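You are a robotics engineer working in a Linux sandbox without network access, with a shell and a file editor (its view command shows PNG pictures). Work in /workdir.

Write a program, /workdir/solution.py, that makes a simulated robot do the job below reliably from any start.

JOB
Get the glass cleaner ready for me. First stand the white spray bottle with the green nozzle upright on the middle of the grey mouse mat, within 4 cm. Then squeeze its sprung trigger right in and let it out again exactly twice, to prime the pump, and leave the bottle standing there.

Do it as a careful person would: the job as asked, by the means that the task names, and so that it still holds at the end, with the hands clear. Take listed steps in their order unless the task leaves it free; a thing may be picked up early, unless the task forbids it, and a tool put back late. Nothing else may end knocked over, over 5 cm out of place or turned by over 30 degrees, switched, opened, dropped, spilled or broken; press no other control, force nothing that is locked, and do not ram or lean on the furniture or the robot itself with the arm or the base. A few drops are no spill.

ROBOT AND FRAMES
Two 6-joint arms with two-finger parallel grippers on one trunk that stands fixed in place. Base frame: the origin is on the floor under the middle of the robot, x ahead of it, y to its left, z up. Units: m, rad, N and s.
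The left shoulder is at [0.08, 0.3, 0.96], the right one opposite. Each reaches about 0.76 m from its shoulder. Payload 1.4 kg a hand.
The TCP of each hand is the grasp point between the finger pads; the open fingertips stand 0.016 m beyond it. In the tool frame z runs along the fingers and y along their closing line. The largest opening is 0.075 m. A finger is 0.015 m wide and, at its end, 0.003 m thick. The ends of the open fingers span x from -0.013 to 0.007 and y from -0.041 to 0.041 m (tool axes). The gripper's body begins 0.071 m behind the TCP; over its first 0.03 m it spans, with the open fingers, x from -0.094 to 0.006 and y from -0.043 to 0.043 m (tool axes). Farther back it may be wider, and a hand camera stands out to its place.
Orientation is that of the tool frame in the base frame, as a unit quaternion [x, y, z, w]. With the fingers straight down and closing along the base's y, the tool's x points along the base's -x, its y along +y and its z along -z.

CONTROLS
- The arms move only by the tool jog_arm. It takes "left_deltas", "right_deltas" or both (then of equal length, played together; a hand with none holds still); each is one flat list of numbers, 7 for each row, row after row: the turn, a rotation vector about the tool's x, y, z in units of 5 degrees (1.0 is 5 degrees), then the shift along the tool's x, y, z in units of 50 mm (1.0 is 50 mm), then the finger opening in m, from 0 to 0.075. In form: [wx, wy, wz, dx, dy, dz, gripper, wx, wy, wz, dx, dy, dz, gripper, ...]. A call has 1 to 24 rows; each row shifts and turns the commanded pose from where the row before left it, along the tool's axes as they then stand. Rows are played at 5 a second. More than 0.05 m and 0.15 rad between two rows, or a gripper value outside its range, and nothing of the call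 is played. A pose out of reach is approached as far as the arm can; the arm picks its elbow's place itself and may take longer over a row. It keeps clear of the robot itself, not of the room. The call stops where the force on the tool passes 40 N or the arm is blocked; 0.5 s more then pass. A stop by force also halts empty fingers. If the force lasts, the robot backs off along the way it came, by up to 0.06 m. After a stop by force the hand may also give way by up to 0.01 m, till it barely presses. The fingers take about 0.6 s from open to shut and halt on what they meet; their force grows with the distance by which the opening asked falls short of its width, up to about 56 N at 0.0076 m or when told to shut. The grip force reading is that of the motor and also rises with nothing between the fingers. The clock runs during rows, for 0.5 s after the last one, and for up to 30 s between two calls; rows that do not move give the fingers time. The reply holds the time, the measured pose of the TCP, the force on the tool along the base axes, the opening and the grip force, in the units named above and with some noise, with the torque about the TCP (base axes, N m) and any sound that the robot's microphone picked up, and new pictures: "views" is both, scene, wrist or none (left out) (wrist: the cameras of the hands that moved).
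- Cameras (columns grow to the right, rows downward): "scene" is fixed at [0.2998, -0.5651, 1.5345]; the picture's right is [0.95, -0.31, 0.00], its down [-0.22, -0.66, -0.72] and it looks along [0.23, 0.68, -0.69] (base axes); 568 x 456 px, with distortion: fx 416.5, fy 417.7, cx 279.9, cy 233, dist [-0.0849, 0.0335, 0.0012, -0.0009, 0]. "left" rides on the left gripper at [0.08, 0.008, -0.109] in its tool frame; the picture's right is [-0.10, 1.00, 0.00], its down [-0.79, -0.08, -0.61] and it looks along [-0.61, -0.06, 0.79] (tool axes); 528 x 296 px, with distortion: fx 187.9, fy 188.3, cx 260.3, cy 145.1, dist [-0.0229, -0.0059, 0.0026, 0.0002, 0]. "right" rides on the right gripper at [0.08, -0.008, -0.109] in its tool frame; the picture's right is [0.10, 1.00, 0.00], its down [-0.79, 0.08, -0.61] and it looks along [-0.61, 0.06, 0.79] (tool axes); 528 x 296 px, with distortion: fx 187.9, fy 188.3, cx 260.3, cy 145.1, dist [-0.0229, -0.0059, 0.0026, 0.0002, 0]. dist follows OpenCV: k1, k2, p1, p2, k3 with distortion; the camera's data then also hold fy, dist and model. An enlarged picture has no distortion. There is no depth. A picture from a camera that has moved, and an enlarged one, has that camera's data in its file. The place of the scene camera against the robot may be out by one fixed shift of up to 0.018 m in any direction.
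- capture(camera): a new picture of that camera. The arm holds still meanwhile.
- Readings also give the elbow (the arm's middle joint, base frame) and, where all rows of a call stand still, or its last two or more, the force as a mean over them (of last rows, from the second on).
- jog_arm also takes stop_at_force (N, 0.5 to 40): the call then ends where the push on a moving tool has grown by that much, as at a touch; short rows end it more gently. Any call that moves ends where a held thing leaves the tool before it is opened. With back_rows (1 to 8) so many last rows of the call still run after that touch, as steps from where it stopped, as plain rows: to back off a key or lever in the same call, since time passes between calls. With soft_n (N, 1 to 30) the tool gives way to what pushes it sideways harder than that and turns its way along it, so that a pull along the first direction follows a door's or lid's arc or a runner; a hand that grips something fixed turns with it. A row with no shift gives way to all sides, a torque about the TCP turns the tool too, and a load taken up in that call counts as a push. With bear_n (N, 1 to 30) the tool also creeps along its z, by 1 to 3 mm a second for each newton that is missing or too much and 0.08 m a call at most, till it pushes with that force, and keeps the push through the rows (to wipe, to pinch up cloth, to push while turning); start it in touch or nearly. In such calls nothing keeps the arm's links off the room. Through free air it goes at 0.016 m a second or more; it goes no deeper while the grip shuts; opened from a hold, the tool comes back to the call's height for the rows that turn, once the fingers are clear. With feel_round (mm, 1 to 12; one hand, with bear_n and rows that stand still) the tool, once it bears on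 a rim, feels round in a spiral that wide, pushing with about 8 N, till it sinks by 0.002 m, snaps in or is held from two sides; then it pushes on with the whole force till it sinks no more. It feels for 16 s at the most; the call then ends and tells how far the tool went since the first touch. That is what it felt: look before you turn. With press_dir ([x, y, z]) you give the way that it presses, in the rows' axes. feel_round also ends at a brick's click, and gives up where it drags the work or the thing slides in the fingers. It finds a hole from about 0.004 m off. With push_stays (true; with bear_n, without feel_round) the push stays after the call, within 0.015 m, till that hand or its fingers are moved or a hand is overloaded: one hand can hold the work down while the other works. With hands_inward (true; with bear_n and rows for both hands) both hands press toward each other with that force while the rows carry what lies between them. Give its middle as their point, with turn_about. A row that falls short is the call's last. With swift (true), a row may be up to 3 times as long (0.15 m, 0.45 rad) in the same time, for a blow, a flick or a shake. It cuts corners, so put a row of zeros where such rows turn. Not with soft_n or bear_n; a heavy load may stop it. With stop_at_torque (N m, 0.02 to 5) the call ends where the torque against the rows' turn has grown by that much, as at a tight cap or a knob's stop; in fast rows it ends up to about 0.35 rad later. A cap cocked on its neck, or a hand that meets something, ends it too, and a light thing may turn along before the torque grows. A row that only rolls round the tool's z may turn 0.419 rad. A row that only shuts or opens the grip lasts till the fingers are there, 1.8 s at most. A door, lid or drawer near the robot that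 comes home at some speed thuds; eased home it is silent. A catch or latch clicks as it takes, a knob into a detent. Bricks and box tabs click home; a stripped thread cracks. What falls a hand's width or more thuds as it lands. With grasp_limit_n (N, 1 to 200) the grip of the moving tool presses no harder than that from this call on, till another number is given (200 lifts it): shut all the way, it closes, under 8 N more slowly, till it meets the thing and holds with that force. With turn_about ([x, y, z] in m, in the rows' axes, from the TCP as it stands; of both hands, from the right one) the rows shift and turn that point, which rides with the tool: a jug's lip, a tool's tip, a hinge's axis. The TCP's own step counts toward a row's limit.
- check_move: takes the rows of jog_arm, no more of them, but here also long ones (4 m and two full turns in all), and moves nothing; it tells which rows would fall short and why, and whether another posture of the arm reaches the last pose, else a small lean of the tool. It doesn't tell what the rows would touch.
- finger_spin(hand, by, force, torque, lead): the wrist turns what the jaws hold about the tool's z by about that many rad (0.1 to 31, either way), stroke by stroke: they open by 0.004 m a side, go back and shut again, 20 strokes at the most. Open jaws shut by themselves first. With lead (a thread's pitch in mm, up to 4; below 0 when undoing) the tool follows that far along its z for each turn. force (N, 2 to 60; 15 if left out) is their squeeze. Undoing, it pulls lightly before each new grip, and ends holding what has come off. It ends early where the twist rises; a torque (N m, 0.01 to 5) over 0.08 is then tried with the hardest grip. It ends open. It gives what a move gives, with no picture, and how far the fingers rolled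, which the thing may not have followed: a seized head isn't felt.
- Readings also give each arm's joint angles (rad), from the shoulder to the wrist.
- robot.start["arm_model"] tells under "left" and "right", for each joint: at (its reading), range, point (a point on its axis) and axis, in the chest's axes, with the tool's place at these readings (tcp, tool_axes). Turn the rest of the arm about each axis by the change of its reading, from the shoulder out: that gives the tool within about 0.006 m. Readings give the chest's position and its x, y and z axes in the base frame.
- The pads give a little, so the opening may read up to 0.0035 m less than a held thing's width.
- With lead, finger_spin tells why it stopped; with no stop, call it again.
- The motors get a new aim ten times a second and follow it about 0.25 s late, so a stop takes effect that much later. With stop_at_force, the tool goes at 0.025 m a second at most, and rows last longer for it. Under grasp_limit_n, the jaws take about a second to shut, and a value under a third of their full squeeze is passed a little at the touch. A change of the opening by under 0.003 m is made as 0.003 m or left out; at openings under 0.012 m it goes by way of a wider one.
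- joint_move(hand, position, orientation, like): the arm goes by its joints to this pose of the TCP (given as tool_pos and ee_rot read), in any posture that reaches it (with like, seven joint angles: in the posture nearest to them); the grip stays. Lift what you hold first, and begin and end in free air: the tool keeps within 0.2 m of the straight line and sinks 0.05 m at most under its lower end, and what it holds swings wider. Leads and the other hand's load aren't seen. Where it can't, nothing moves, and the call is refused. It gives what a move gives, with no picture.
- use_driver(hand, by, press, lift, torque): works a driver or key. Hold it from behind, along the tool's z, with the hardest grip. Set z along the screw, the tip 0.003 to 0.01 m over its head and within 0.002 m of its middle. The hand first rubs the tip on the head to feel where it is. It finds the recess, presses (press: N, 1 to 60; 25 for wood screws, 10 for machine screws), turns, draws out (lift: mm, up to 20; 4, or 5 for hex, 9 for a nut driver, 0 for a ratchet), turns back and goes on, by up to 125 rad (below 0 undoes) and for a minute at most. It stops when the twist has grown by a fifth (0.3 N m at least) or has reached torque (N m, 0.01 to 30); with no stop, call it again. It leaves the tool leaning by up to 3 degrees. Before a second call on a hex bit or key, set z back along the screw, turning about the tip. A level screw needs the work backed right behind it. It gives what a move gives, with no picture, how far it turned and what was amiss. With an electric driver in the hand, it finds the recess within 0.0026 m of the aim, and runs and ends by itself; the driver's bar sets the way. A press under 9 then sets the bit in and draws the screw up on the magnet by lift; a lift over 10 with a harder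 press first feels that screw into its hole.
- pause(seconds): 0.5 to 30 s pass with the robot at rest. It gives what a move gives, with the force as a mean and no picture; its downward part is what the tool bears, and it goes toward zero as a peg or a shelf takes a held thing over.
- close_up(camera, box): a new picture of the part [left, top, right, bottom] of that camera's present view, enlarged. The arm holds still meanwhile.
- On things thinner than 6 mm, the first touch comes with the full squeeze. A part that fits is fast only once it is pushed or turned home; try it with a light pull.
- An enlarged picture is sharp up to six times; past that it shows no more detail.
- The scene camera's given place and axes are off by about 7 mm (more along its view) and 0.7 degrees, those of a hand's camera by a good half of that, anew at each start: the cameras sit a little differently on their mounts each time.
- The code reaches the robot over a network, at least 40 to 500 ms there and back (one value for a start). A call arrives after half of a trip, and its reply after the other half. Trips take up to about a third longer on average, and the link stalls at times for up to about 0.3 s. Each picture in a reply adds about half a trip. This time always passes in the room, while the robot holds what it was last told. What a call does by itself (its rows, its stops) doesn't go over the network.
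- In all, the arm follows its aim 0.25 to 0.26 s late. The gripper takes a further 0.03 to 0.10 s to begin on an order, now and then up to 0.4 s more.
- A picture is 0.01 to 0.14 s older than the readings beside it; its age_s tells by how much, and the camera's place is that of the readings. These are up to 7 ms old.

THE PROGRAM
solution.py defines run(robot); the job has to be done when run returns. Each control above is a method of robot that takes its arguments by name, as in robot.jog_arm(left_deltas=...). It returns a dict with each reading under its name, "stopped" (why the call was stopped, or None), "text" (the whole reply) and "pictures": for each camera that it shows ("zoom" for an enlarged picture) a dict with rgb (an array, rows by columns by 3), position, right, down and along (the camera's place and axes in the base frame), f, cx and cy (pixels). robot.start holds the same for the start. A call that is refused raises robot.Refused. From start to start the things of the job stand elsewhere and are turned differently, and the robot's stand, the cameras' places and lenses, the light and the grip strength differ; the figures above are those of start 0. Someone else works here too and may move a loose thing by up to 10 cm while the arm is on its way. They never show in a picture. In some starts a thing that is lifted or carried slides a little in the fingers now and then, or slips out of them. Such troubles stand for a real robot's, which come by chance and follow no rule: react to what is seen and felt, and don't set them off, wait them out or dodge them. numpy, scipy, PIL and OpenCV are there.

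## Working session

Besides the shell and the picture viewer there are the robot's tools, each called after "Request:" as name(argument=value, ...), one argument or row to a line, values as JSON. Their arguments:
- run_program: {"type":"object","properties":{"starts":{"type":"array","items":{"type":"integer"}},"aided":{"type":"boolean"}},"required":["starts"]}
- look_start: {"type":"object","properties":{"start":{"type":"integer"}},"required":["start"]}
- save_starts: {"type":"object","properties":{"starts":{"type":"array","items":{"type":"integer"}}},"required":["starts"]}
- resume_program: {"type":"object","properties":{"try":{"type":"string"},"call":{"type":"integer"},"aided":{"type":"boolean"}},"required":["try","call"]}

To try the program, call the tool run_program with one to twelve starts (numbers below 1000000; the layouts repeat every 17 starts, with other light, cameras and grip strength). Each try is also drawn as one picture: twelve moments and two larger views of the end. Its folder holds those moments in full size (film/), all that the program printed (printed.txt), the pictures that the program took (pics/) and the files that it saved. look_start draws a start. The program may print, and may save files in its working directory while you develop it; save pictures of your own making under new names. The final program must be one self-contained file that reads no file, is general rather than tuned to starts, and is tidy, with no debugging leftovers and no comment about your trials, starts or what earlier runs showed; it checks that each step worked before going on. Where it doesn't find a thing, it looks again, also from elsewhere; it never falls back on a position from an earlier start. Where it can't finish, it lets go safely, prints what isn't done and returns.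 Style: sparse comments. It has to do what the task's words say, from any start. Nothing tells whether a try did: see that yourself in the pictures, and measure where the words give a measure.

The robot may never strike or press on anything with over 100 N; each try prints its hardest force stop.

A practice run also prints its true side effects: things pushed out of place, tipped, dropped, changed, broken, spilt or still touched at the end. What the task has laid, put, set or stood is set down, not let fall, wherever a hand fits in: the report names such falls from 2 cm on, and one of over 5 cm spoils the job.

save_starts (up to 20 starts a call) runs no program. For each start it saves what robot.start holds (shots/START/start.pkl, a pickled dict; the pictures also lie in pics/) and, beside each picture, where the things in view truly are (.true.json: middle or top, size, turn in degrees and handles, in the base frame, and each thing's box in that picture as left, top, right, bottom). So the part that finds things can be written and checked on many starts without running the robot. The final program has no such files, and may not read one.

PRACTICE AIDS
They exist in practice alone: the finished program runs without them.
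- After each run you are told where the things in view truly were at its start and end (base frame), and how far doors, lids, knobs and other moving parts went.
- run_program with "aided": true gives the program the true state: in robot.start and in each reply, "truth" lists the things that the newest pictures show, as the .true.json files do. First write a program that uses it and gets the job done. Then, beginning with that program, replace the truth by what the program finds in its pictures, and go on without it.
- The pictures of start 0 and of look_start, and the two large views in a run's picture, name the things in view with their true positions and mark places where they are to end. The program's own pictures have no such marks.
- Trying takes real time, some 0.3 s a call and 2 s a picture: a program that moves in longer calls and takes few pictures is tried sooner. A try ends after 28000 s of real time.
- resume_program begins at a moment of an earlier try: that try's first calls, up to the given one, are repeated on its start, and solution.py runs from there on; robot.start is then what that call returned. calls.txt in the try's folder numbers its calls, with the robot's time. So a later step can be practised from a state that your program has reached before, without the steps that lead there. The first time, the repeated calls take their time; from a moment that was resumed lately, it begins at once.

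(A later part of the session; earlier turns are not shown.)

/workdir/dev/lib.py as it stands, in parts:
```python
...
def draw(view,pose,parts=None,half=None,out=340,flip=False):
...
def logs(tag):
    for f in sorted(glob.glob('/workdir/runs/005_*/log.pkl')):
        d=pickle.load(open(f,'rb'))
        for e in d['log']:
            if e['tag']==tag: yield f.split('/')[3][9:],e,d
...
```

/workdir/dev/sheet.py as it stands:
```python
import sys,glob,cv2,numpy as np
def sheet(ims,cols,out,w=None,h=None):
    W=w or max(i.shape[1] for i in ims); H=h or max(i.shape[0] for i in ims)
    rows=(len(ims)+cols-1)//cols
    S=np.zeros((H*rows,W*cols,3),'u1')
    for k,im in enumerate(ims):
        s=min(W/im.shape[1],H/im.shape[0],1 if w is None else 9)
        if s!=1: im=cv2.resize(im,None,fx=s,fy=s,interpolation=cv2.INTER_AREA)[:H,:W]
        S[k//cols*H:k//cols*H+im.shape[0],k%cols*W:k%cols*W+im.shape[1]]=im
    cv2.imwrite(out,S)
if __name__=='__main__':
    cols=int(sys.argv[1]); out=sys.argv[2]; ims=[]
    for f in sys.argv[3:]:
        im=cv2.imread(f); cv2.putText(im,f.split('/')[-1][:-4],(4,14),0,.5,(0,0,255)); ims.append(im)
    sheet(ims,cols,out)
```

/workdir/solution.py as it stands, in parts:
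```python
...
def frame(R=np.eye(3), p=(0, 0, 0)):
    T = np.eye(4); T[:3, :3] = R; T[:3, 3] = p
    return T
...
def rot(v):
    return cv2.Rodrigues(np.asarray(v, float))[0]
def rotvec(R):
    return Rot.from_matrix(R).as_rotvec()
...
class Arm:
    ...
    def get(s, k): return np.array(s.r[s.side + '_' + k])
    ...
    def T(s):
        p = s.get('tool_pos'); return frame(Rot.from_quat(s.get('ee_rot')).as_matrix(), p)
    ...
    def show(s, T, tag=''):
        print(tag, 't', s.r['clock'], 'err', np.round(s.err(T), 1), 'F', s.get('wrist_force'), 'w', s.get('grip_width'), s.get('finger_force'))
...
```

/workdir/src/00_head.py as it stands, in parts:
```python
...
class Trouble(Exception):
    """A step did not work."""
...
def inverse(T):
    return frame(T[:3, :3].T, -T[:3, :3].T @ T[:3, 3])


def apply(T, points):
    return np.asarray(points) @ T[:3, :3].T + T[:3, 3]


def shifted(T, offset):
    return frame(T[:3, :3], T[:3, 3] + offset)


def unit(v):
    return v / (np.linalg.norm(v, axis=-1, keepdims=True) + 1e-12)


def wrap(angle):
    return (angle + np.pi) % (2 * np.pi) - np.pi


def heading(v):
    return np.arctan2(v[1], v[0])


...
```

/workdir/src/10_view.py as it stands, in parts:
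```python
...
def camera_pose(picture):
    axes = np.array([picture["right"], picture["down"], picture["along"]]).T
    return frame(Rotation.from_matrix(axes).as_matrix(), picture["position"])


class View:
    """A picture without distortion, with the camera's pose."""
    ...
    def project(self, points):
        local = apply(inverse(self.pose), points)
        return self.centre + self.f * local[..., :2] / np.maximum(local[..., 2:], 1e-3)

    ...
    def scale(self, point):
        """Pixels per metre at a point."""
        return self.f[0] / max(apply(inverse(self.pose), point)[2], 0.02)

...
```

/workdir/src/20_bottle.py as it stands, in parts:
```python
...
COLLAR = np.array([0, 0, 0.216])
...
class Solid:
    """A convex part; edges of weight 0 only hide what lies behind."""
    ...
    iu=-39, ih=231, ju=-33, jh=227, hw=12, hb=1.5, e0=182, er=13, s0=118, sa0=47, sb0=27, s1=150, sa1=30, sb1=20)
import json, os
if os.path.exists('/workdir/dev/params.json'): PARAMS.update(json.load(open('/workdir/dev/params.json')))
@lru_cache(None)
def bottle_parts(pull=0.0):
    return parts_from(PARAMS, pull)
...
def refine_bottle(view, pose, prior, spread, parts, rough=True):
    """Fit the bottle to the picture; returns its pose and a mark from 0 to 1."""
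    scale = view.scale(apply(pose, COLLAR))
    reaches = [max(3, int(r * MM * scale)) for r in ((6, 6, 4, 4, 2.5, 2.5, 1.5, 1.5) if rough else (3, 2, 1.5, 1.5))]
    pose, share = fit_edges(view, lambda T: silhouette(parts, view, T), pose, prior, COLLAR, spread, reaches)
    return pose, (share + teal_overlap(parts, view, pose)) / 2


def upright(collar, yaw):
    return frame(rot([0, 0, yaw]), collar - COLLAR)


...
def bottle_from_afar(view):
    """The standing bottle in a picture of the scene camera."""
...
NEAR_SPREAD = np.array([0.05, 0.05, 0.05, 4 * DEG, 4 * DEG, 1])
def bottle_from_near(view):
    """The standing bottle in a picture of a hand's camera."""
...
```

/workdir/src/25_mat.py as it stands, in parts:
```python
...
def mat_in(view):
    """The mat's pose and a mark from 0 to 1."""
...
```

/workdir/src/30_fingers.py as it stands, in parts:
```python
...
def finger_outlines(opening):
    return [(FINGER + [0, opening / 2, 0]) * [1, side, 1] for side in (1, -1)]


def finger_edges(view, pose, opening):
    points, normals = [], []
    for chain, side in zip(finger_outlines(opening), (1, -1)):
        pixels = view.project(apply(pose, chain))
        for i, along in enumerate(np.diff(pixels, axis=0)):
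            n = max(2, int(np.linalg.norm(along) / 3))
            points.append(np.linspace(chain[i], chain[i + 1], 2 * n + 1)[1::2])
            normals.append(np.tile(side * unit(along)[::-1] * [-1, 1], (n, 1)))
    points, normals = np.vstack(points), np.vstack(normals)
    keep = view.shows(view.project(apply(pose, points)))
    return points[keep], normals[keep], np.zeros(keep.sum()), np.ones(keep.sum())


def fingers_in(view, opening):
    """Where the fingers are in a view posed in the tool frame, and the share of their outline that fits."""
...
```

```bash
cd /workdir && python3 - <<'E'
import re
s=open('src/30_fingers.py').read()
a,b=s.index('#FING'),s.index('#END\n')+5
s=s[:a]+'''FINGER = MM * np.array([(6.5, 19.2, -42), (6.5, 11.7, -24), (6.5, 6.7, -12), (6.5, 4.1, 3), (6.5, 1.9, 14.8),
                        (4.6, 0, 16.4), (-4.9, 0, 16.6), (-10.4, 0, 12), (-25.2, 0, -8), (-37.7, 0, -28)])
'''+s[b:]
s=s.replace('''def finger_edges(''','''def finger_solids(pose, opening):
    return [Solid(apply(pose, chain), weight=0) for chain in finger_outlines(opening)]


def finger_edges(''')
open('src/30_fingers.py','w').write(s)
E
cat > src/40_hand.py <<'E'
# ---------------------------------------------------------------- the arms

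WRIST = np.array([-0.044, 0, -0.167])
HAND_POINTS = np.array([(0, y, z) for y in (-0.04, 0, 0.04) for z in (0.016, -0.03, -0.08, -0.13, -0.18, -0.24)])


def level(yaw, pitch=0.0):
    """Fingers horizontal with the camera beneath; a positive pitch lowers the tips."""
    return rot([0, 0, yaw]) @ rot([0, np.pi / 2 + pitch, 0])


def drawn_back(pose, distance):
    return shifted(pose, -distance * unit(pose[:3, 2] * [1, 1, 0]))


def between(a, b, t):
    return frame(a[:3, :3] @ rot(t * rotvec(a[:3, :3].T @ b[:3, :3])), a[:3, 3] + t * (b[:3, 3] - a[:3, 3]))


def zoom_on(robot, camera, view, point, radius):
    """An enlarged picture of what lies round a point."""
    half = np.clip(radius * view.scale(point), 25, view.size[1] / 2 - 1)
    middle = np.clip(view.project(point), half, view.size - half)
    return robot.close_up(camera=camera, box=np.r_[middle - half, middle + half].tolist())["pictures"]["zoom"]


class Hand:
    """One arm. Its poses are the readings, corrected by the lean that its camera has shown."""

    def __init__(self, robot, side):
        self.robot, self.side, self.sign = robot, side, 1 if side == "left" else -1
        self.reply, self.opening, self.lean = robot.start, OPEN, np.eye(4)
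        self.lens = robot.start["pictures"][side]
        self.mount = inverse(self.pose) @ camera_pose(self.lens)
        self.calibrated = False
        joints = np.array(robot.start["arm_model"][side]["point"]) + robot.start["chest position"]
        self.base = np.r_[joints[0, :2], joints[1, 2]]

    def read(self, name):
        return np.array(self.reply[f"{self.side}_{name}"])

    @property
    def pose(self):
        return frame(Rotation.from_quat(self.read("ee_rot")).as_matrix(), self.read("tool_pos")) @ self.lean

    @property
    def width(self):
        return float(self.read("grip_width"))

    def strain(self, pose):
        """How near a level pose is to the arm's limits; 1 is out of reach."""
        wrist = apply(pose, WRIST) - self.base
        stretch = np.hypot(np.hypot(*wrist[:2]) - 0.094, wrist[2])
        bend = abs(wrap(heading(pose[:, 2]) - heading(wrist)))
        return max((stretch - 0.39) / 0.12, (0.2 - stretch) / 0.09, bend / (80 * DEG))

    def play(self, poses, openings=None, **options):
        poses = [pose @ inverse(self.lean) for pose in poses]
        steps = [inverse(a) @ b for a, b in zip(poses, poses[1:])]
        openings = [self.opening] * len(steps) if openings is None else openings
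        rows = [[*rotvec(s[:3, :3]) / (5 * DEG), *s[:3, 3] / 0.05, w] for s, w in zip(steps, openings)]
        self.opening = openings[-1]
        for i in range(0, len(rows), 24):
            deltas = {f"{self.side}_deltas": np.ravel(rows[i:i + 24]).tolist()}
            self.reply = self.robot.jog_arm(**deltas, **options)
            if self.reply["stopped"]:
                break
        return self.reply["stopped"]

    def follow(self, path, speed=0.2, **options):
        """Go along path(0..1), easing in and out."""
        poses = [path(t) for t in np.linspace(0, 1, 21)]
        steps = [inverse(a) @ b for a, b in zip(poses, poses[1:])]
        pace = max(max(np.linalg.norm(s[:3, 3]), 0.3 * np.linalg.norm(rotvec(s[:3, :3]))) for s in steps)
        t = np.linspace(0, 1, int(150 * pace / speed) + 3)
        return self.play([path(x) for x in t * t * (3 - 2 * t)], **options)

    def move(self, goal, speed=0.15, **options):
        start = self.pose
        stopped = self.follow(lambda t: between(start, goal, t), speed, **options)
        if stopped:
            raise Trouble(f"the {self.side} arm was stopped: {stopped}")

    def grip(self, opening, **options):
        self.play([self.pose] * 3, [opening] * 2, **options)

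    def swing(self, start, goal, dip, hop):
        """A path that turns about the arm's base, drawn in by dip and raised by hop on the way."""
        ends = []
        for pose in (start, goal):
            wrist = apply(pose, WRIST) - self.base
            ends.append((heading(wrist), frame(rot([0, 0, -heading(wrist)]) @ pose[:3, :3],
                                               [np.hypot(*wrist[:2]), 0, wrist[2]])))

        def path(t):
            bulge = np.sin(np.pi * t)
            local = between(ends[0][1], ends[1][1], t * t * (3 - 2 * t) if dip or hop else t)
            turn = ends[0][0] + (t * t * (3 - 2 * t) if dip or hop else t) * (ends[1][0] - ends[0][0])
            local = shifted(local, [-dip * bulge, 0, hop * bulge])
            return frame(rot([0, 0, turn]), self.base) @ local @ frame(p=-WRIST)
        return path

    def travel(self, goal, bottle=None):
        """Go to a pose by the plainest way that keeps clear of the bottle."""
        start, ticks = self.pose, np.linspace(0, 1, 25)

        def room(pose):
            if bottle is None:
                return 1.0
            aside = np.linalg.norm((apply(pose, HAND_POINTS) - apply(bottle, COLLAR))[:, :2], axis=1).min()
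            return max(aside, pose[2, 3] - DESK - 0.30)

        needed = min(room(start), room(goal), 0.14) - 0.01
        limit = max(self.strain(start), self.strain(goal), 0.95) + 0.02
        paths = [self.swing(start, goal, dip, hop) for hop in (0, 0.3) for dip in (0, 0.04, 0.08, 0.12, 0.16)]
        faults = [max(max(10 * (needed - room(p)), self.strain(p) - limit, 0) for p in map(path, ticks)) for path in paths]
        if min(faults) > 0.3:
            raise Trouble(f"the {self.side} arm has no free way")
        stopped = self.follow(paths[int(np.argmin(faults))])
        if stopped:
            raise Trouble(f"the {self.side} arm was stopped: {stopped}")

    def park(self, bottle=None, yaw=35 * DEG):
        R = level(self.sign * yaw)
        goal = frame(R, self.base + [0, 0, 0.08] + 0.38 * R[:, 2])
        if np.linalg.norm(goal[:3, 3] - self.pose[:3, 3]) > 0.02:
            self.travel(goal, bottle)

    def calibrate(self):
        """Find how the camera really sits, from its view of the open fingers."""
        picture = zoom_on(self.robot, self.side, View(self.lens, self.mount), np.array([-0.008, 0, -0.005]), 0.075)
        fingers, share = fingers_in(View(picture, self.mount), self.width)
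        if share > 0.75:
            self.mount, self.calibrated = inverse(fingers) @ self.mount, True
        return self.calibrated

    def view_of(self, point, radius):
        pose = self.pose @ self.mount
        return View(zoom_on(self.robot, self.side, View(self.lens, pose), point, radius), pose)

    def track(self, view, bottle, pull=0.0, rough=True):
        fingers = finger_solids(inverse(bottle) @ self.pose, self.width)
        return refine_bottle(view, bottle, bottle, NEAR_SPREAD, bottle_parts(pull) + fingers, rough)

    def locate(self, bottle, doubt):
        """Look at the standing bottle, expected within doubt of a pose. Its upright also gives the hand's lean."""
        head = apply(bottle, [0.01, 0, 0.225])
        view = self.view_of(head, 0.075 + doubt)
        seen, mark = self.track(view, bottle) if doubt < 0.03 else (None, 0.0)
        if mark < 0.7:
            seen, mark = max((seen, mark), bottle_from_near(view), key=lambda fit: fit[1])
        if mark < 0.55:
            raise Trouble(f"the {self.side} camera does not see the bottle")
        pose, tilt = self.pose, np.cross(seen[:3, 2], [0, 0, 1])
        if np.linalg.norm(tilt) > np.sin(12 * DEG):
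            raise Trouble("the bottle does not look upright")
        self.lean = self.lean @ frame(rot(0.7 * tilt @ pose[:3, :3]))
        seen = self.pose @ inverse(pose) @ seen
        return upright(apply(seen, COLLAR), heading(seen[:, 0]))


E
cat > src/50_job.py <<'E'
# ---------------------------------------------------------------- the job

STANDOFF = 0.16
NECK_OPENING = 0.056
LIFT = 0.03


def neck_grip(angle):
    """The hand's pose on the neck, in the bottle's frame."""
    return drawn_back(frame(level(angle, -5 * DEG), [0, 0, 0.187]), 0.005)


def trigger_grip(side):
    """The hand's pose with one finger behind the collar and one before the trigger."""
    return drawn_back(frame(level(side * np.pi / 2, -5 * DEG), [0.015, 0, 0.198]), 0.002)


def effort(hand, pose):
    strain = max(hand.strain(pose), hand.strain(drawn_back(pose, STANDOFF)))
    sideways = heading(pose[:, 2]) / (60 * DEG)
    return np.inf if strain >= 1 else strain ** 2 + 3 * strain ** 8 + 0.3 * sideways ** 4


class Job:
    def __init__(self, robot):
        self.robot = robot
        self.hands = [Hand(robot, side) for side in ("left", "right")]
        self.bottle = None
        self.squeezes = 0

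    def survey(self):
        view = View(self.robot.capture(camera="scene")["pictures"]["scene"])
        bottle, bottle_mark = bottle_from_afar(view)
        mat, mat_mark = mat_in(view)
        return bottle if bottle_mark > 0.55 else None, mat if mat_mark > 0.62 else None

    def squeeze_plan(self, bottle):
        plans = [(effort(hand, bottle @ trigger_grip(side)), hand, side) for hand in self.hands for side in (1, -1)]
        return min(plans, key=lambda plan: plan[0])

    def carry_plan(self, bottle, mat):
        """The hand, its grip and the bottle's new heading that suit the lifting and the squeezing best."""
        nozzle, plans = heading(bottle[:, 0]), []
        ends = [(turn, frame(rot([0, 0, nozzle + turn]), mat[:3, 3])) for turn in np.arange(-120, 121, 10) * DEG]
        ends = [(end, self.squeeze_plan(end)[0] + 0.2 * turn ** 2) for turn, end in ends]
        for angle in [*range(-100, 101, 5), 175, 180, 185]:
            grip = neck_grip(angle * DEG)
            awkward = np.interp(abs(angle), [0, 10, 25, 60, 75, 90, 100, 175], [0, 0.05, 0.5, 0.5, 0.05, 0, 0.3, 1])
            for hand in self.hands:
                cost = effort(hand, bottle @ grip) + awkward
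                if cost < np.inf:
                    plans += [(cost + later + effort(hand, end @ grip), hand, grip, end) for end, later in ends]
        cost, *plan = min(plans, key=lambda plan: plan[0], default=(np.inf,))
        if cost == np.inf:
            raise Trouble("the bottle or the mat is out of reach")
        return plan

    def reach(self, hand, grip, opening):
        """Bring the fingers round the bottle in stages, by sight."""
        hand.opening = opening
        hand.travel(drawn_back(self.bottle @ grip, STANDOFF), self.bottle)
        self.bottle = hand.locate(self.bottle, 0.12)
        for back, tolerance in ((0.1, 0.01), (0.045, 0.003), (0.0, 0.003)):
            for _ in range(4):
                hand.move(drawn_back(self.bottle @ grip, back), 0.1 if back else 0.05)
                before, self.bottle = self.bottle, hand.locate(self.bottle, 0.01)
                if gap(before[:, 3], self.bottle[:, 3]) > 0.025:
                    raise Trouble("the bottle has moved")
                miss = inverse(drawn_back(self.bottle @ grip, back)) @ hand.pose
                if np.abs(miss[:3, 3] * [0.8, 1, 0.6]).max() < tolerance and np.linalg.norm(rotvec(miss[:3, :3])) < 4 * DEG:
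                    break
            else:
                if np.abs(miss[:3, 3]).max() > 2 * tolerance:
                    raise Trouble("the hand does not get into place")

    def withdraw(self, hand):
        hand.move(drawn_back(hand.pose, 0.12), 0.1)

    def carry(self, bottle, mat):
        hand, grip, end = self.carry_plan(bottle, mat)
        self.reach(hand, grip, NECK_OPENING)
        hand.grip(0.0, grasp_limit_n=200)
        held = inverse(hand.pose) @ self.bottle
        hand.move(shifted(hand.pose, [0, 0, LIFT]), 0.05)
        end = shifted(end, self.bottle[:3, 3] - bottle[:3, 3])
        hand.move(shifted(end @ inverse(held), [0, 0, LIFT]), 0.12)
        self.survey()
        down = hand.pose[2, :3] @ hand.lean[:3, :3].T
        hand.play([hand.pose] * 21, bear_n=4, press_dir=(-down).tolist())
        self.survey()
        hand.play([hand.pose] * 9, [0.03, 0.034, 0.038, 0.044, 0.05] + [NECK_OPENING] * 3)
        self.bottle = hand.locate(hand.pose @ held, 0.02)
        self.withdraw(hand)
        hand.park(self.bottle)

    def prime(self):
        _, hand, side = self.squeeze_plan(self.bottle)
        self.reach(hand, trigger_grip(side), OPEN)
        for _ in range(2):
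            start = hand.pose
            hand.play([start] * 4, [0.071, 0.067, 0.064])
            path = [shifted(start, -d * self.bottle[:3, 0]) for d in (0, 0.002, 0.004, 0.0055, 0.0055, 0.0055, 0.0055, 0.0055)]
            hand.play(path, [0.06, 0.056, 0.052, 0.048, 0.044, 0.04, 0.04])
            hand.view_of(apply(self.bottle, [0.01, 0, 0.225]), 0.08)
            hand.play(path[::-1], [0.044, 0.048, 0.052, 0.056, 0.06, 0.066, OPEN])
            self.bottle = hand.locate(self.bottle, 0.01)
        self.withdraw(hand)
        hand.park(self.bottle)

    def do(self):
        for hand in self.hands:
            hand.park()
            hand.calibrate()
        self.bottle, mat = self.survey()
        self.carry(self.bottle, mat)
        self.bottle, mat = self.survey()
        self.prime()
        self.survey()


def run(robot):
    Job(robot).do()
E
cat > dev/spy.py <<'E'


# ======== development only
import pickle, traceback
np.set_printoptions(precision=1, suppress=True, linewidth=200)
LOG = []; TRUTH = {}; _F = []
def say(*a):
    _F.append(' '.join(str(x) for x in a))
class Spy:
    def __init__(s, robot): s.r = robot; s.start = robot.start; s.Refused = robot.Refused; s.n = 0; s.note(robot.start)
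    def note(s, r):
        for t in r.get('truth') or []: TRUTH[t['name']] = t
    def __getattr__(s, name):
        def call(**kw):
            r = getattr(s.r, name)(**kw); s.note(r); s.n += 1
            if name == 'jog_arm':
                h = 'left' if 'left_deltas' in kw else 'right'; d = np.reshape(kw[h + '_deltas'], (-1, 7))
                say(f"#{s.n} t{r['clock']:.0f} {h[0]} n{len(d)} cmd", d[:, 3:6].sum(0) * 50, 'p', np.array(r[h + '_tool_pos']) * 1000, 'F', np.array(r[h + '_wrist_force']),
                    f"w{1000 * r[h + '_grip_width']:.1f}/{1000 * d[-1, 6]:.0f} f{r[h + '_finger_force']:.0f}", {k: v for k, v in kw.items() if 'deltas' not in k and k != 'press_dir'} or '', r['stopped'] or '',
                    r['text'][r['text'].lower().find('sound'):][:60] if 'sound' in r['text'].lower() else '')
            elif r.get('pictures'):
                b = TRUTH.get('spray bottle'); g = TRUTH.get('spray bottle trigger')
                if b and r.get('truth'): say(f'#{s.n}   true', np.array(b['centre']) * 1000, 'yaw', (b['yaw'] + 360) % 360 - 180, 'tilt', b.get('tilt'), 'trig', g and g.get('now'))
            LOG.append(dict(n=s.n, name=name, kw=kw, r=r))
            return r
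        return call
def _wrap(owner, name, show):
    f = owner[name] if isinstance(owner, dict) else getattr(owner, name)
    def g(*a, **k):
        r = f(*a, **k); show(r, *a, **k); return r
    owner.__setitem__(name, g) if isinstance(owner, dict) else setattr(owner, name, g)
def _pose(T): return 'None' if T is None else f'{T[:3, 3] * 1000} {np.degrees(heading(T[:, 0])):.0f}'
def _rel(h, B):
    D = inverse(B) @ h.pose; return f'hand {D[:3, 3] * 1000} yaw {np.degrees(heading(D[:, 2])):.1f} pitch {-np.degrees(D[2, 2]):.1f} roll {np.degrees(D[2, 1]):.1f}'
_wrap(Hand, 'locate', lambda r, h, *a, **k: say('  locate', _pose(r), _rel(h, r), 'lean', np.degrees(rotvec(h.lean[:3, :3]))))
_wrap(Hand, 'track', lambda r, h, v, b, *a, **k: (say(f'  track {r[1]:.2f}', _rel(h, r[0]), a or ''), LOG.append(dict(name='track', view=(v.rgb.astype('u1'), v.f, v.centre, v.pose), prior=b, fit=r, hand=h.pose, w=h.width, a=a))))
_wrap(Hand, 'view_of', lambda v, h, *a, **k: LOG[-1].update(pose=v.pose, hand=h.pose, w=h.width))
_wrap(Hand, 'calibrate', lambda r, h: say('calibrated', h.side, r))
_wrap(globals(), 'fingers_in', lambda r, *a: say(f'  fingers {r[1]:.2f}', r[0][:3, 3] * 1000))
_wrap(globals(), 'bottle_from_near', lambda r, v: say(f'  near {r[1]:.2f}'))
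_wrap(globals(), 'bottle_from_afar', lambda r, v: say(f'  afar {r[1]:.2f}', _pose(r[0])))
_wrap(globals(), 'mat_in', lambda r, v, *a: say(f'  mat {r[1]:.2f}', _pose(r[0])))
_wrap(Job, 'carry_plan', lambda r, j, b, m: say('plan', r[0].side, 'grip %.0f' % np.degrees(heading(r[1][:, 2])), 'from', _pose(b), 'to', _pose(r[2])))
_run = run
def run(robot):
    try: _run(Spy(robot))
    except Exception: say(traceback.format_exc()); print(traceback.format_exc()[-400:])
    open('spy.txt', 'w').write('\n'.join(_F) + '\n')
    pickle.dump(LOG, open('log.pkl', 'wb'))
E
python3 - <<'E'
import json
s=open('/workdir/src/20_bottle.py').read()
P=json.load(open('/workdir/dev/params.json')); P['hb']=1.0
a,b=s.index("import json, os"),s.index("@lru_cache(None)")
s=s[:a]+"PARAMS.update(%r)\n"%{k:round(v,1) for k,v in P.items()}+s[b:]
open('/workdir/src/20_bottle.py','w').write(s)
E
cat > build.sh <<'E'
#!/bin/sh
cd /workdir; cat src/*.py > solution.py; [ "$1" = spy ] && cat dev/spy.py >> solution.py; python3 -c "import ast;ast.parse(open('solution.py').read())"
E
chmod +x build.sh; ./build.sh spy; python3 -c "import solution"; rm -rf __pycache__
```

```text
(no output)
```

Request:
run_program(
  starts=[1],
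  aided=true,
)

```text
start 1: the program ran to its end; ended at 25 s after 13 calls; force stops 0; side effects: none; picture: runs/008_start1/film.png
truly, at the start (base frame, m): spray bottle middle [0.654, -0.092, 0.935], turned 174.0 degrees; mouse mat middle [0.502, 0.199, 0.802], turned 88.0 degrees; spray bottle trigger middle [0.691, -0.096, 1.025], turned to -0.0 degrees (shut 0.0, open 20.0); dial middle [0.78, 0.34, 0.848], turned to 0.0 degrees (shut 0.0, open 355.0); timer middle [0.78, 0.34, 0.817], turned -100.0 degrees; mobile phone middle [0.75, 0.108, 0.805], turned -115.0 degrees; yellow order book cover middle [0.651, 0.101, 0.63], turned to -0.0 degrees (shut 0.0, open 185.0); yellow order book middle [0.647, 0.1, 0.625], turned -6.0 degrees
truly, at the end (base frame, m): spray bottle middle [0.654, -0.092, 0.935], turned 174.0 degrees; mouse mat middle [0.502, 0.199, 0.802], turned 88.0 degrees; spray bottle trigger middle [0.691, -0.096, 1.025], turned to -0.0 degrees (shut 0.0, open 20.0); mobile phone middle [0.75, 0.108, 0.805], turned -115.0 degrees; plastic folder middle [0.892, -0.203, 0.851], turned 0.0 degrees; red hardback notebook middle [0.89, -0.228, 0.864], turned 0.0 degrees; maroon notebook middle [0.894, -0.211, 0.849], turned 0.0 degrees; red hardback notebook cover middle [0.893, -0.234, 0.865], turned to -0.0 degrees (shut 0.0, open 185.0); maroon notebook cover middle [0.898, -0.217, 0.85], turned to 0.0 degrees (shut 0.0, open 180.0); lilac notebook middle [0.891, -0.249, 0.85], turned -1.0 degrees; lilac notebook cover middle [0.898, -0.259, 0.848], turned to 0.0 degrees (shut 0.0, open 180.0); white notebook middle [0.893, -0.283, 0.843], turned 0.0 degrees; tablet cover middle [0.991, -0.045, 0.943], turned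 to -0.0 degrees (shut 0.0, open 180.0); tablet middle [0.995, -0.046, 0.941], turned -115.0 degrees; magazine file middle [0.895, -0.249, 0.85], turned -90.0 degrees; tablet stand middle [0.978, -0.034, 0.885], turned -115.0 degrees
truly, parts that move: spray bottle trigger turns from 0 (shut) to 20 (open) degrees: -0 at the start, -0 to -0 on the way, -0 at the end; dial turns from 0 (shut) to 355 (open) degrees: 0 at the start, 0 to 0 on the way, 0 at the end; yellow order book cover turns from 0 (shut) to 185 (open) degrees: -0 at the start, -0 to -0 on the way, -0 at the end; red hardback notebook cover turns from 0 (shut) to 185 (open) degrees: -0 at the start, -0 to -0 on the way, -0 at the end; maroon notebook cover turns from 0 (shut) to 180 (open) degrees: 0 at the start, 0 to 0 on the way, 0 at the end; lilac notebook cover turns from 0 (shut) to 180 (open) degrees: 0 at the start, 0 to 0 on the way, 0 at the end; tablet cover turns from 0 (shut) to 180 (open) degrees: -0 at the start, -0 to -0 on the way, -0 at the end
ach
    before, self.bottle = self.bottle, hand.locate(self.bottle, 0.01)
                                       ~~~~~~~~~~~^^^^^^^^^^^^^^^^^^^
  File "solution.py", line 768, in g
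    r = f(*a, **k); show(r, *a, **k); return r
  File "solution.py", line 608, in locate
    raise Trouble(f"the {self.side} camera does not see the bottle")
<run_path>.Trouble: the right camera does not see the bottle
```

```bash
cd /workdir && cat runs/008_start1/spy.txt | head -40; ls runs/008_start1/pics; cat > dev/tracks.py <<'E'
from lib import *
def mkview(t):
    v=View.__new__(View); rgb,v.f,v.centre,v.pose=t; v.eye=v.pose[:3,3]; v.rgb=rgb.astype('f4'); v.size=np.array(rgb.shape[1::-1]); return v
def views(run):
    for e in pickle.load(open(run+'/log.pkl','rb')):
        if 'pose' in e: yield e,View(e['r']['pictures']['zoom'],e['pose'])
if __name__=='__main__':
    run=sorted(glob.glob('/workdir/runs/'+sys.argv[1]))[-1]; L=pickle.load(open(run+'/log.pkl','rb')); ims=[]
    for i,e in enumerate(L):
        if 'pose' not in e: continue
        if len(sys.argv)>2 and str(e['n']) not in sys.argv[2:]: continue
        v=View(e['r']['pictures']['zoom'],e['pose']); t=L[i+1] if i+1<len(L) and L[i+1]['name']=='track' else None
        if t: im=draw(v,t['fit'][0],bottle_parts(*t['a'][:1])+finger_solids(inverse(t['fit'][0])@e['hand'],e['w']),flip=True)
        else: im=draw(v,None)[::-1,::-1].copy()
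        cv2.putText(im,'%d %.2f'%(e['n'],t['fit'][1] if t else 0),(4,20),0,.6,(0,255,255),2); ims.append(im)
    sheet(ims,min(len(ims),5),'/workdir/pics/a.png')
E
cd dev && python3 tracks.py '008*'
```

```text
#1 t5 l n21 cmd [-167.7  226.7  -63.4] p [ 373.6  517.5 1039.7] F [3.4 0.9 1.8] w74.9/75 f0   
#2   true [654. -92. 935.] yaw -6.0 tilt 0 trig -0.0
  fingers 0.98 [-1.  -5.   4.6]
calibrated left True
#3 t10 r n20 cmd [-167.9 -228.   -69.3] p [ 372.4 -518.  1039.5] F [ 0.9 -0.3  2.1] w74.9/75 f0   
#4   true [654. -92. 935.] yaw -6.0 tilt 0 trig -0.0
  fingers 0.96 [-0.3 -1.1  2.3]
calibrated right True
#5   true [654. -92. 935.] yaw -6.0 tilt 0 trig -0.0
  afar 0.79 [657.2 -41.1 797.6] -4
  mat 0.95 [505.1 225.4 802.7] 89
plan right grip 50 from [657.2 -41.1 797.6] -4 to [505.1 225.4 802.7] -24
#6 t17 r n17 cmd [ 63.9 365.9 192.8] p [ 540.6 -162.   985.3] F [-1.1  0.   1.4] w56.1/56 f0   
#7   true [654. -92. 935.] yaw -6.0 tilt 0 trig -0.0
  near 0.63
  locate [650.5 -87.4 815.8] -7 hand [-99.8 -87.7 169.5] yaw 52.1 pitch -3.9 roll 1.6 lean [0.2 1.1 2.1]
#8 t19 r n4 cmd [-14.6 -21.   27.3] p [ 572.6 -157.1 1004. ] F [-3.4 -1.5  2.3] w56.1/56 f0   
#9   true [654. -92. 935.] yaw -6.0 tilt 0 trig -0.0
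  track 0.75 hand [-68.6 -76.  191.9] yaw 50.1 pitch -4.1 roll 1.0 
  locate [649.4 -89.7 812.8] -7 hand [-68.4 -75.9 191.2] yaw 50.1 pitch -4.5 roll 0.7 lean [0.2 1.9 2.8]
#10 t21 r n5 cmd [10.3 -3.4 51.3] p [ 613.5 -124.6 1002.4] F [-5.6 -1.8  1.7] w56.1/56 f0   
#11   true [654. -92. 935.] yaw -6.0 tilt 0 trig -0.0
  track 0.57 hand [-30.1 -39.  189.1] yaw 50.1 pitch -5.1 roll 0.4 
  near 0.53
  locate [647.9 -89.4 813.4] -7 hand [-30. -39. 189.] yaw 50.2 pitch -5.2 roll 0.2 lean [0.3 2.  3.2]
#12 t24 r n8 cmd [ 7.4  2.2 43.6] p [ 644.5  -93.  1001.6] F [-7.7 -2.1  1.3] w56.1/56 f0   
#13   true [654. -92. 935.] yaw -6.0 tilt 0 trig -0.0
  track 0.37 hand [ -2.3  -2.5 189.4] yaw 49.7 pitch -4.8 roll 0.3 
  near 0.41
Traceback (most recent call last):
  File "solution.py", line 784, in run
    try: _run(Spy(robot))
         ~~~~^^^^^^^^^^^^
  File "solution.py", line 738, in run
    Job(robot).do()
    ~~~~~~~~~~~~~^^
  File "solution.py", line 731, in do
    self.carry(self.bottle, mat)
    ~~~~~~~~~~^^^^^^^^^^^^^^^^^^
  File "solution.py", line 697, in carry
000_left.json
000_left.png
000_right.json
000_right.png
000_scene.json
000_scene.png
002_zoom.json
002_zoom.png
005_zoom.json
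005_zoom.png
006_scene.json
006_scene.png
009_zoom.json
009_zoom.png
011_zoom.json
011_zoom.png
013_zoom.json
013_zoom.png
016_zoom.json
016_zoom.png
```

View /workdir/pics/a.png

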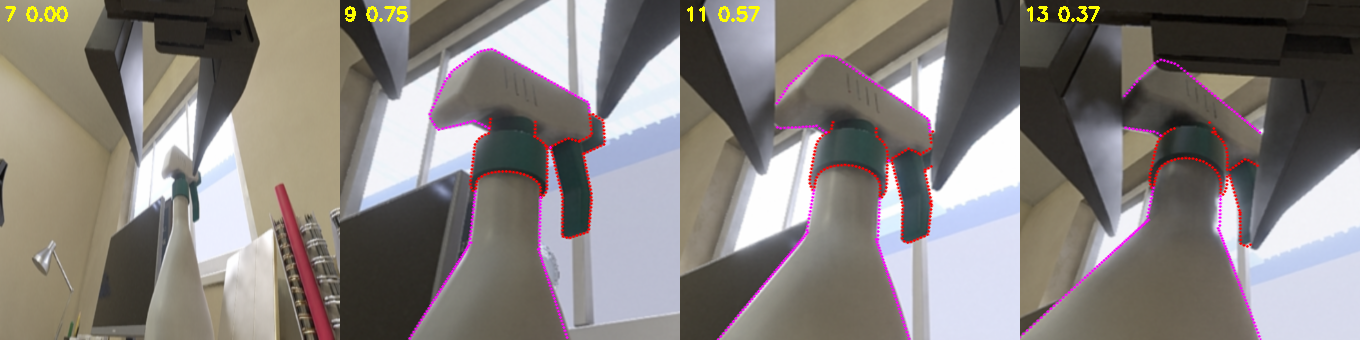

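```bash
cd /workdir && sed -i 's/        if mark < 0.7:/        if mark < 0.25:/; s/        if mark < 0.55:/        if mark < 0.25:/' src/40_hand.py && ./build.sh spy
```

```text
(no output)
```

Request:
run_program(
  starts=[1],
  aided=true,
)

```text
start 1: the program ran to its end; ended at 44 s after 21 calls; force stops 0; side effects: glass spray tipped; mouse mat was pushed out of place; picture: runs/009_start1/film.png
truly, at the start (base frame, m): spray bottle middle [0.654, -0.092, 0.935], turned 174.0 degrees; mouse mat middle [0.502, 0.199, 0.802], turned 88.0 degrees; spray bottle trigger middle [0.691, -0.096, 1.025], turned to -0.0 degrees (shut 0.0, open 20.0); dial middle [0.78, 0.34, 0.848], turned to 0.0 degrees (shut 0.0, open 355.0); timer middle [0.78, 0.34, 0.817], turned -100.0 degrees; mobile phone middle [0.75, 0.108, 0.805], turned -115.0 degrees; yellow order book cover middle [0.651, 0.101, 0.63], turned to -0.0 degrees (shut 0.0, open 185.0); yellow order book middle [0.647, 0.1, 0.625], turned -6.0 degrees
truly, at the end (base frame, m): spray bottle middle [0.564, 0.266, 0.831], turned 174.0 degrees; mouse mat middle [0.493, 0.264, 0.802], turned 77.0 degrees; spray bottle trigger middle [0.609, 0.352, 0.828], turned to -0.0 degrees (shut 0.0, open 20.0); mobile phone middle [0.75, 0.108, 0.805], turned -115.0 degrees; dial middle [0.78, 0.34, 0.848], turned to 0.0 degrees (shut 0.0, open 355.0); timer middle [0.78, 0.34, 0.817], turned -100.0 degrees; yellow order book cover middle [0.651, 0.101, 0.63], turned to -0.0 degrees (shut 0.0, open 185.0); yellow order book middle [0.647, 0.1, 0.625], turned -6.0 degrees; keyboard middle [0.65, 0.665, 0.813], turned -88.0 degrees
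truly, parts that move: spray bottle trigger turns from 0 (shut) to 20 (open) degrees: -0 at the start, -0 to -0 on the way, -0 at the end; dial turns from 0 (shut) to 355 (open) degrees: 0 at the start, 0 to 0 on the way, 0 at the end; yellow order book cover turns from 0 (shut) to 185 (open) degrees: -0 at the start, -0 to -0 on the way, -0 at the end; red hardback notebook cover turns from 0 (shut) to 185 (open) degrees: -0 at the start, -0 to -0 on the way, -0 at the end; maroon notebook cover turns from 0 (shut) to 180 (open) degrees: 0 at the start, 0 to 0 on the way, 0 at the end; lilac notebook cover turns from 0 (shut) to 180 (open) degrees: 0 at the start, 0 to 0 on the way, 0 at the end; tablet cover turns from 0 (shut) to 180 (open) degrees: -0 at the start, -0 to -0 on the way, -0 at the end
e "solution.py", line 708, in carry
    self.bottle = hand.locate(hand.pose @ held, 0.02)
                  ~~~~~~~~~~~^^^^^^^^^^^^^^^^^^^^^^^^
  File "solution.py", line 768, in g
    r = f(*a, **k); show(r, *a, **k); return r
  File "solution.py", line 608, in locate
    raise Trouble(f"the {self.side} camera does not see the bottle")
<run_path>.Trouble: the right camera does not see the bottle
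```

```bash
cd /workdir && tail -n +27 runs/009_start1/spy.txt | cut -c1-200; cd dev; python3 tracks.py '009*'
```

```text
  track 0.36 hand [ -0.9  -3.8 189.1] yaw 49.7 pitch -4.9 roll -0.2 
  locate [647.1 -90.7 812.3] -6 hand [ -0.9  -3.7 189.1] yaw 49.7 pitch -5.0 roll -0.2 lean [0.3 2.1 3.2]
#14 t25 r n2 cmd [0. 0. 0.] p [ 646.6  -93.7 1000.3] F [-3.4 -1.6  1.5] w30.0/0 f58 {'grasp_limit_n': 200}  
#15 t26 r n6 cmd [-29.7  -2.    3.7] p [ 648.7  -92.8 1003.6] F [ 2.6  1.  -6.3] w30.0/0 f58   
#16 t31 r n21 cmd [-48.1 303.2  26.4] p [ 499.2  152.4 1009.3] F [-1.2 -6.2 -4. ] w30.0/0 f58   
#17   true [509. 138. 939.] yaw -22.0 tilt 12 trig -0.0
  afar 0.74 [518.9 203.8 802. ] -22
  mat 0.92 [493.6 284.9 802.8] 77
#18 t38 r n20 cmd [0. 0. 0.] p [ 510.3  157.1 1004.6] F [-1.8 -8.   3.4] w30.0/0 f58 {'bear_n': 4}  
#19   true [519. 141. 937.] yaw -26.0 tilt 16 trig -0.0
  afar 0.65 [536.8 214.  799.9] -20
  mat 0.92 [493.6 285.  802.8] 77
#20 t44 r n8 cmd [0. 0. 0.] p [ 495.3  179.1 1002.5] F [-2.  -2.6  0.9] w56.4/56 f0   
#21   true [564. 266. 831.] yaw -6.0 tilt 91 trig -0.0
  track 0.06 hand [ -3.5  -4.  181.3] yaw 48.0 pitch -4.1 roll -2.0 
  near 0.00
Traceback (most recent call last):
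  File "solution.py", line 784, in run
    try: _run(Spy(robot))
         ~~~~^^^^^^^^^^^^
  File "solution.py", line 738, in run
    Job(robot).do()
    ~~~~~~~~~~~~~^^
  File "solution.py", line 731, in do
    self.carry(self.bottle, mat)
    ~~~~~~~~~~^^^^^^^^^^^^^^^^^^
  File "solution.py", line 708, in carry
    self.bottle = hand.locate(hand.pose @ held, 0.02)
                  ~~~~~~~~~~~^^^^^^^^^^^^^^^^^^^^^^^^
  File "solution.py", line 768, in g
    r = f(*a, **k); show(r, *a, **k); return r
  File "solution.py", line 608, in locate
    raise Trouble(f"the {self.side} camera does not see the bottle")
<run_path>.Trouble: the right camera does not see the bottle
```

View /workdir/runs/009_start1/film.png

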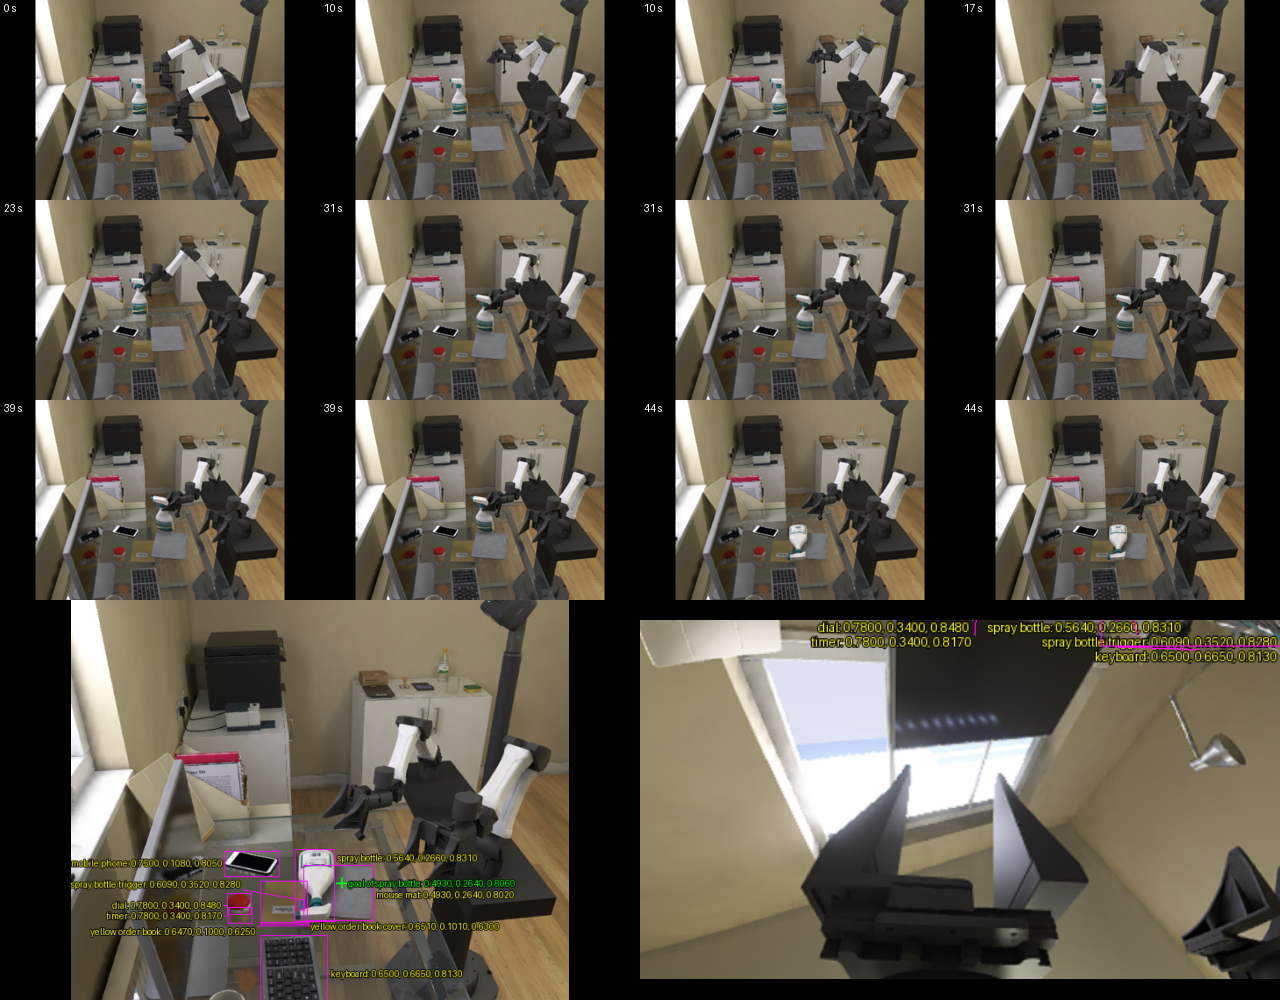

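```bash
cd /workdir && ./build.sh spy && cat > dev/x1.py <<'E'
def carry(self, bottle, mat):
    hand, grip, end = self.carry_plan(bottle, mat)
    self.reach(hand, grip, NECK_OPENING)
    hand.grip(0.0, grasp_limit_n=200)
    held = inverse(hand.pose) @ self.bottle
    def look():
        v = hand.view_of(apply(hand.pose @ held, [0.01, 0, 0.225]), 0.08); hand.track(v, hand.pose @ held)
        say('   read pitch %.1f roll %.1f' % (-np.degrees(hand.pose[2, 2]), np.degrees(hand.pose[2, 1])), 'torque', hand.read('wrist_torque') * 10)
    look()
    for i in range(5):
        hand.move(shifted(hand.pose, [0, 0, 0.016]), 0.05); look()
    self.survey()
    end = shifted(end, self.bottle[:3, 3] - bottle[:3, 3]); goal = end @ inverse(held); goal[2, 3] = hand.pose[2, 3]
    hand.move(goal, 0.12); look()
    self.survey()
    for i in range(9):
        hand.move(shifted(hand.pose, [0, 0, -0.01]), 0.05); look()
    self.survey()
    hand.play([hand.pose] * 9, [0.03, 0.034, 0.038, 0.044, 0.05] + [NECK_OPENING] * 3)
    self.bottle = hand.locate(hand.pose @ held, 0.02)
    self.withdraw(hand)
    hand.park(self.bottle)
Job.carry = carry
E
cat dev/x1.py >> solution.py
```

```text
(no output)
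```

Request:
run_program(
  starts=[1],
  aided=true,
)

```text
start 1: the program ran to its end; ended at 61 s after 50 calls; force stops 0; side effects: glass spray tipped; mouse mat was pushed out of place; picture: runs/010_start1/film.png
truly, at the start (base frame, m): spray bottle middle [0.654, -0.092, 0.935], turned 174.0 degrees; mouse mat middle [0.502, 0.199, 0.802], turned 88.0 degrees; spray bottle trigger middle [0.691, -0.096, 1.025], turned to -0.0 degrees (shut 0.0, open 20.0); dial middle [0.78, 0.34, 0.848], turned to 0.0 degrees (shut 0.0, open 355.0); timer middle [0.78, 0.34, 0.817], turned -100.0 degrees; mobile phone middle [0.75, 0.108, 0.805], turned -115.0 degrees; yellow order book cover middle [0.651, 0.101, 0.63], turned to -0.0 degrees (shut 0.0, open 185.0); yellow order book middle [0.647, 0.1, 0.625], turned -6.0 degrees
truly, at the end (base frame, m): spray bottle middle [0.577, 0.304, 0.831], turned 140.0 degrees; mouse mat middle [0.491, 0.281, 0.802], turned 85.0 degrees; spray bottle trigger middle [0.663, 0.348, 0.831], turned to -0.0 degrees (shut 0.0, open 20.0); mobile phone middle [0.75, 0.108, 0.805], turned -115.0 degrees; dial middle [0.78, 0.34, 0.848], turned to 0.0 degrees (shut 0.0, open 355.0); timer middle [0.78, 0.34, 0.817], turned -100.0 degrees; computer power button middle [0.865, 0.252, 0.918], slid to -0.0 (shut 0.0, open 0.002); yellow order book cover middle [0.651, 0.101, 0.63], turned to -0.0 degrees (shut 0.0, open 185.0); yellow order book middle [0.647, 0.1, 0.625], turned -6.0 degrees; keyboard middle [0.654, 0.676, 0.813], turned -88.0 degrees
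truly, parts that move: spray bottle trigger turns from 0 (shut) to 20 (open) degrees: -0 at the start, -0 to -0 on the way, -0 at the end; dial turns from 0 (shut) to 355 (open) degrees: 0 at the start, 0 to 0 on the way, 0 at the end; yellow order book cover turns from 0 (shut) to 185 (open) degrees: -0 at the start, -0 to -0 on the way, -0 at the end; red hardback notebook cover turns from 0 (shut) to 185 (open) degrees: -0 at the start, -0 to -0 on the way, -0 at the end; maroon notebook cover turns from 0 (shut) to 180 (open) degrees: 0 at the start, 0 to 0 on the way, 0 at the end; lilac notebook cover turns from 0 (shut) to 180 (open) degrees: 0 at the start, 0 to 0 on the way, 0 at the end; tablet cover turns from 0 (shut) to 180 (open) degrees: -0 at the start, -0 to -0 on the way, -0 at the end; computer power button slides from 0 (shut) to 2 (open) mm: -0 at the start, -0 to -0 on the way, -0 at the end
e "solution.py", line 807, in carry
    self.bottle = hand.locate(hand.pose @ held, 0.02)
                  ~~~~~~~~~~~^^^^^^^^^^^^^^^^^^^^^^^^
  File "solution.py", line 768, in g
    r = f(*a, **k); show(r, *a, **k); return r
  File "solution.py", line 608, in locate
    raise Trouble(f"the {self.side} camera does not see the bottle")
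<run_path>.Trouble: the right camera does not see the bottle
```

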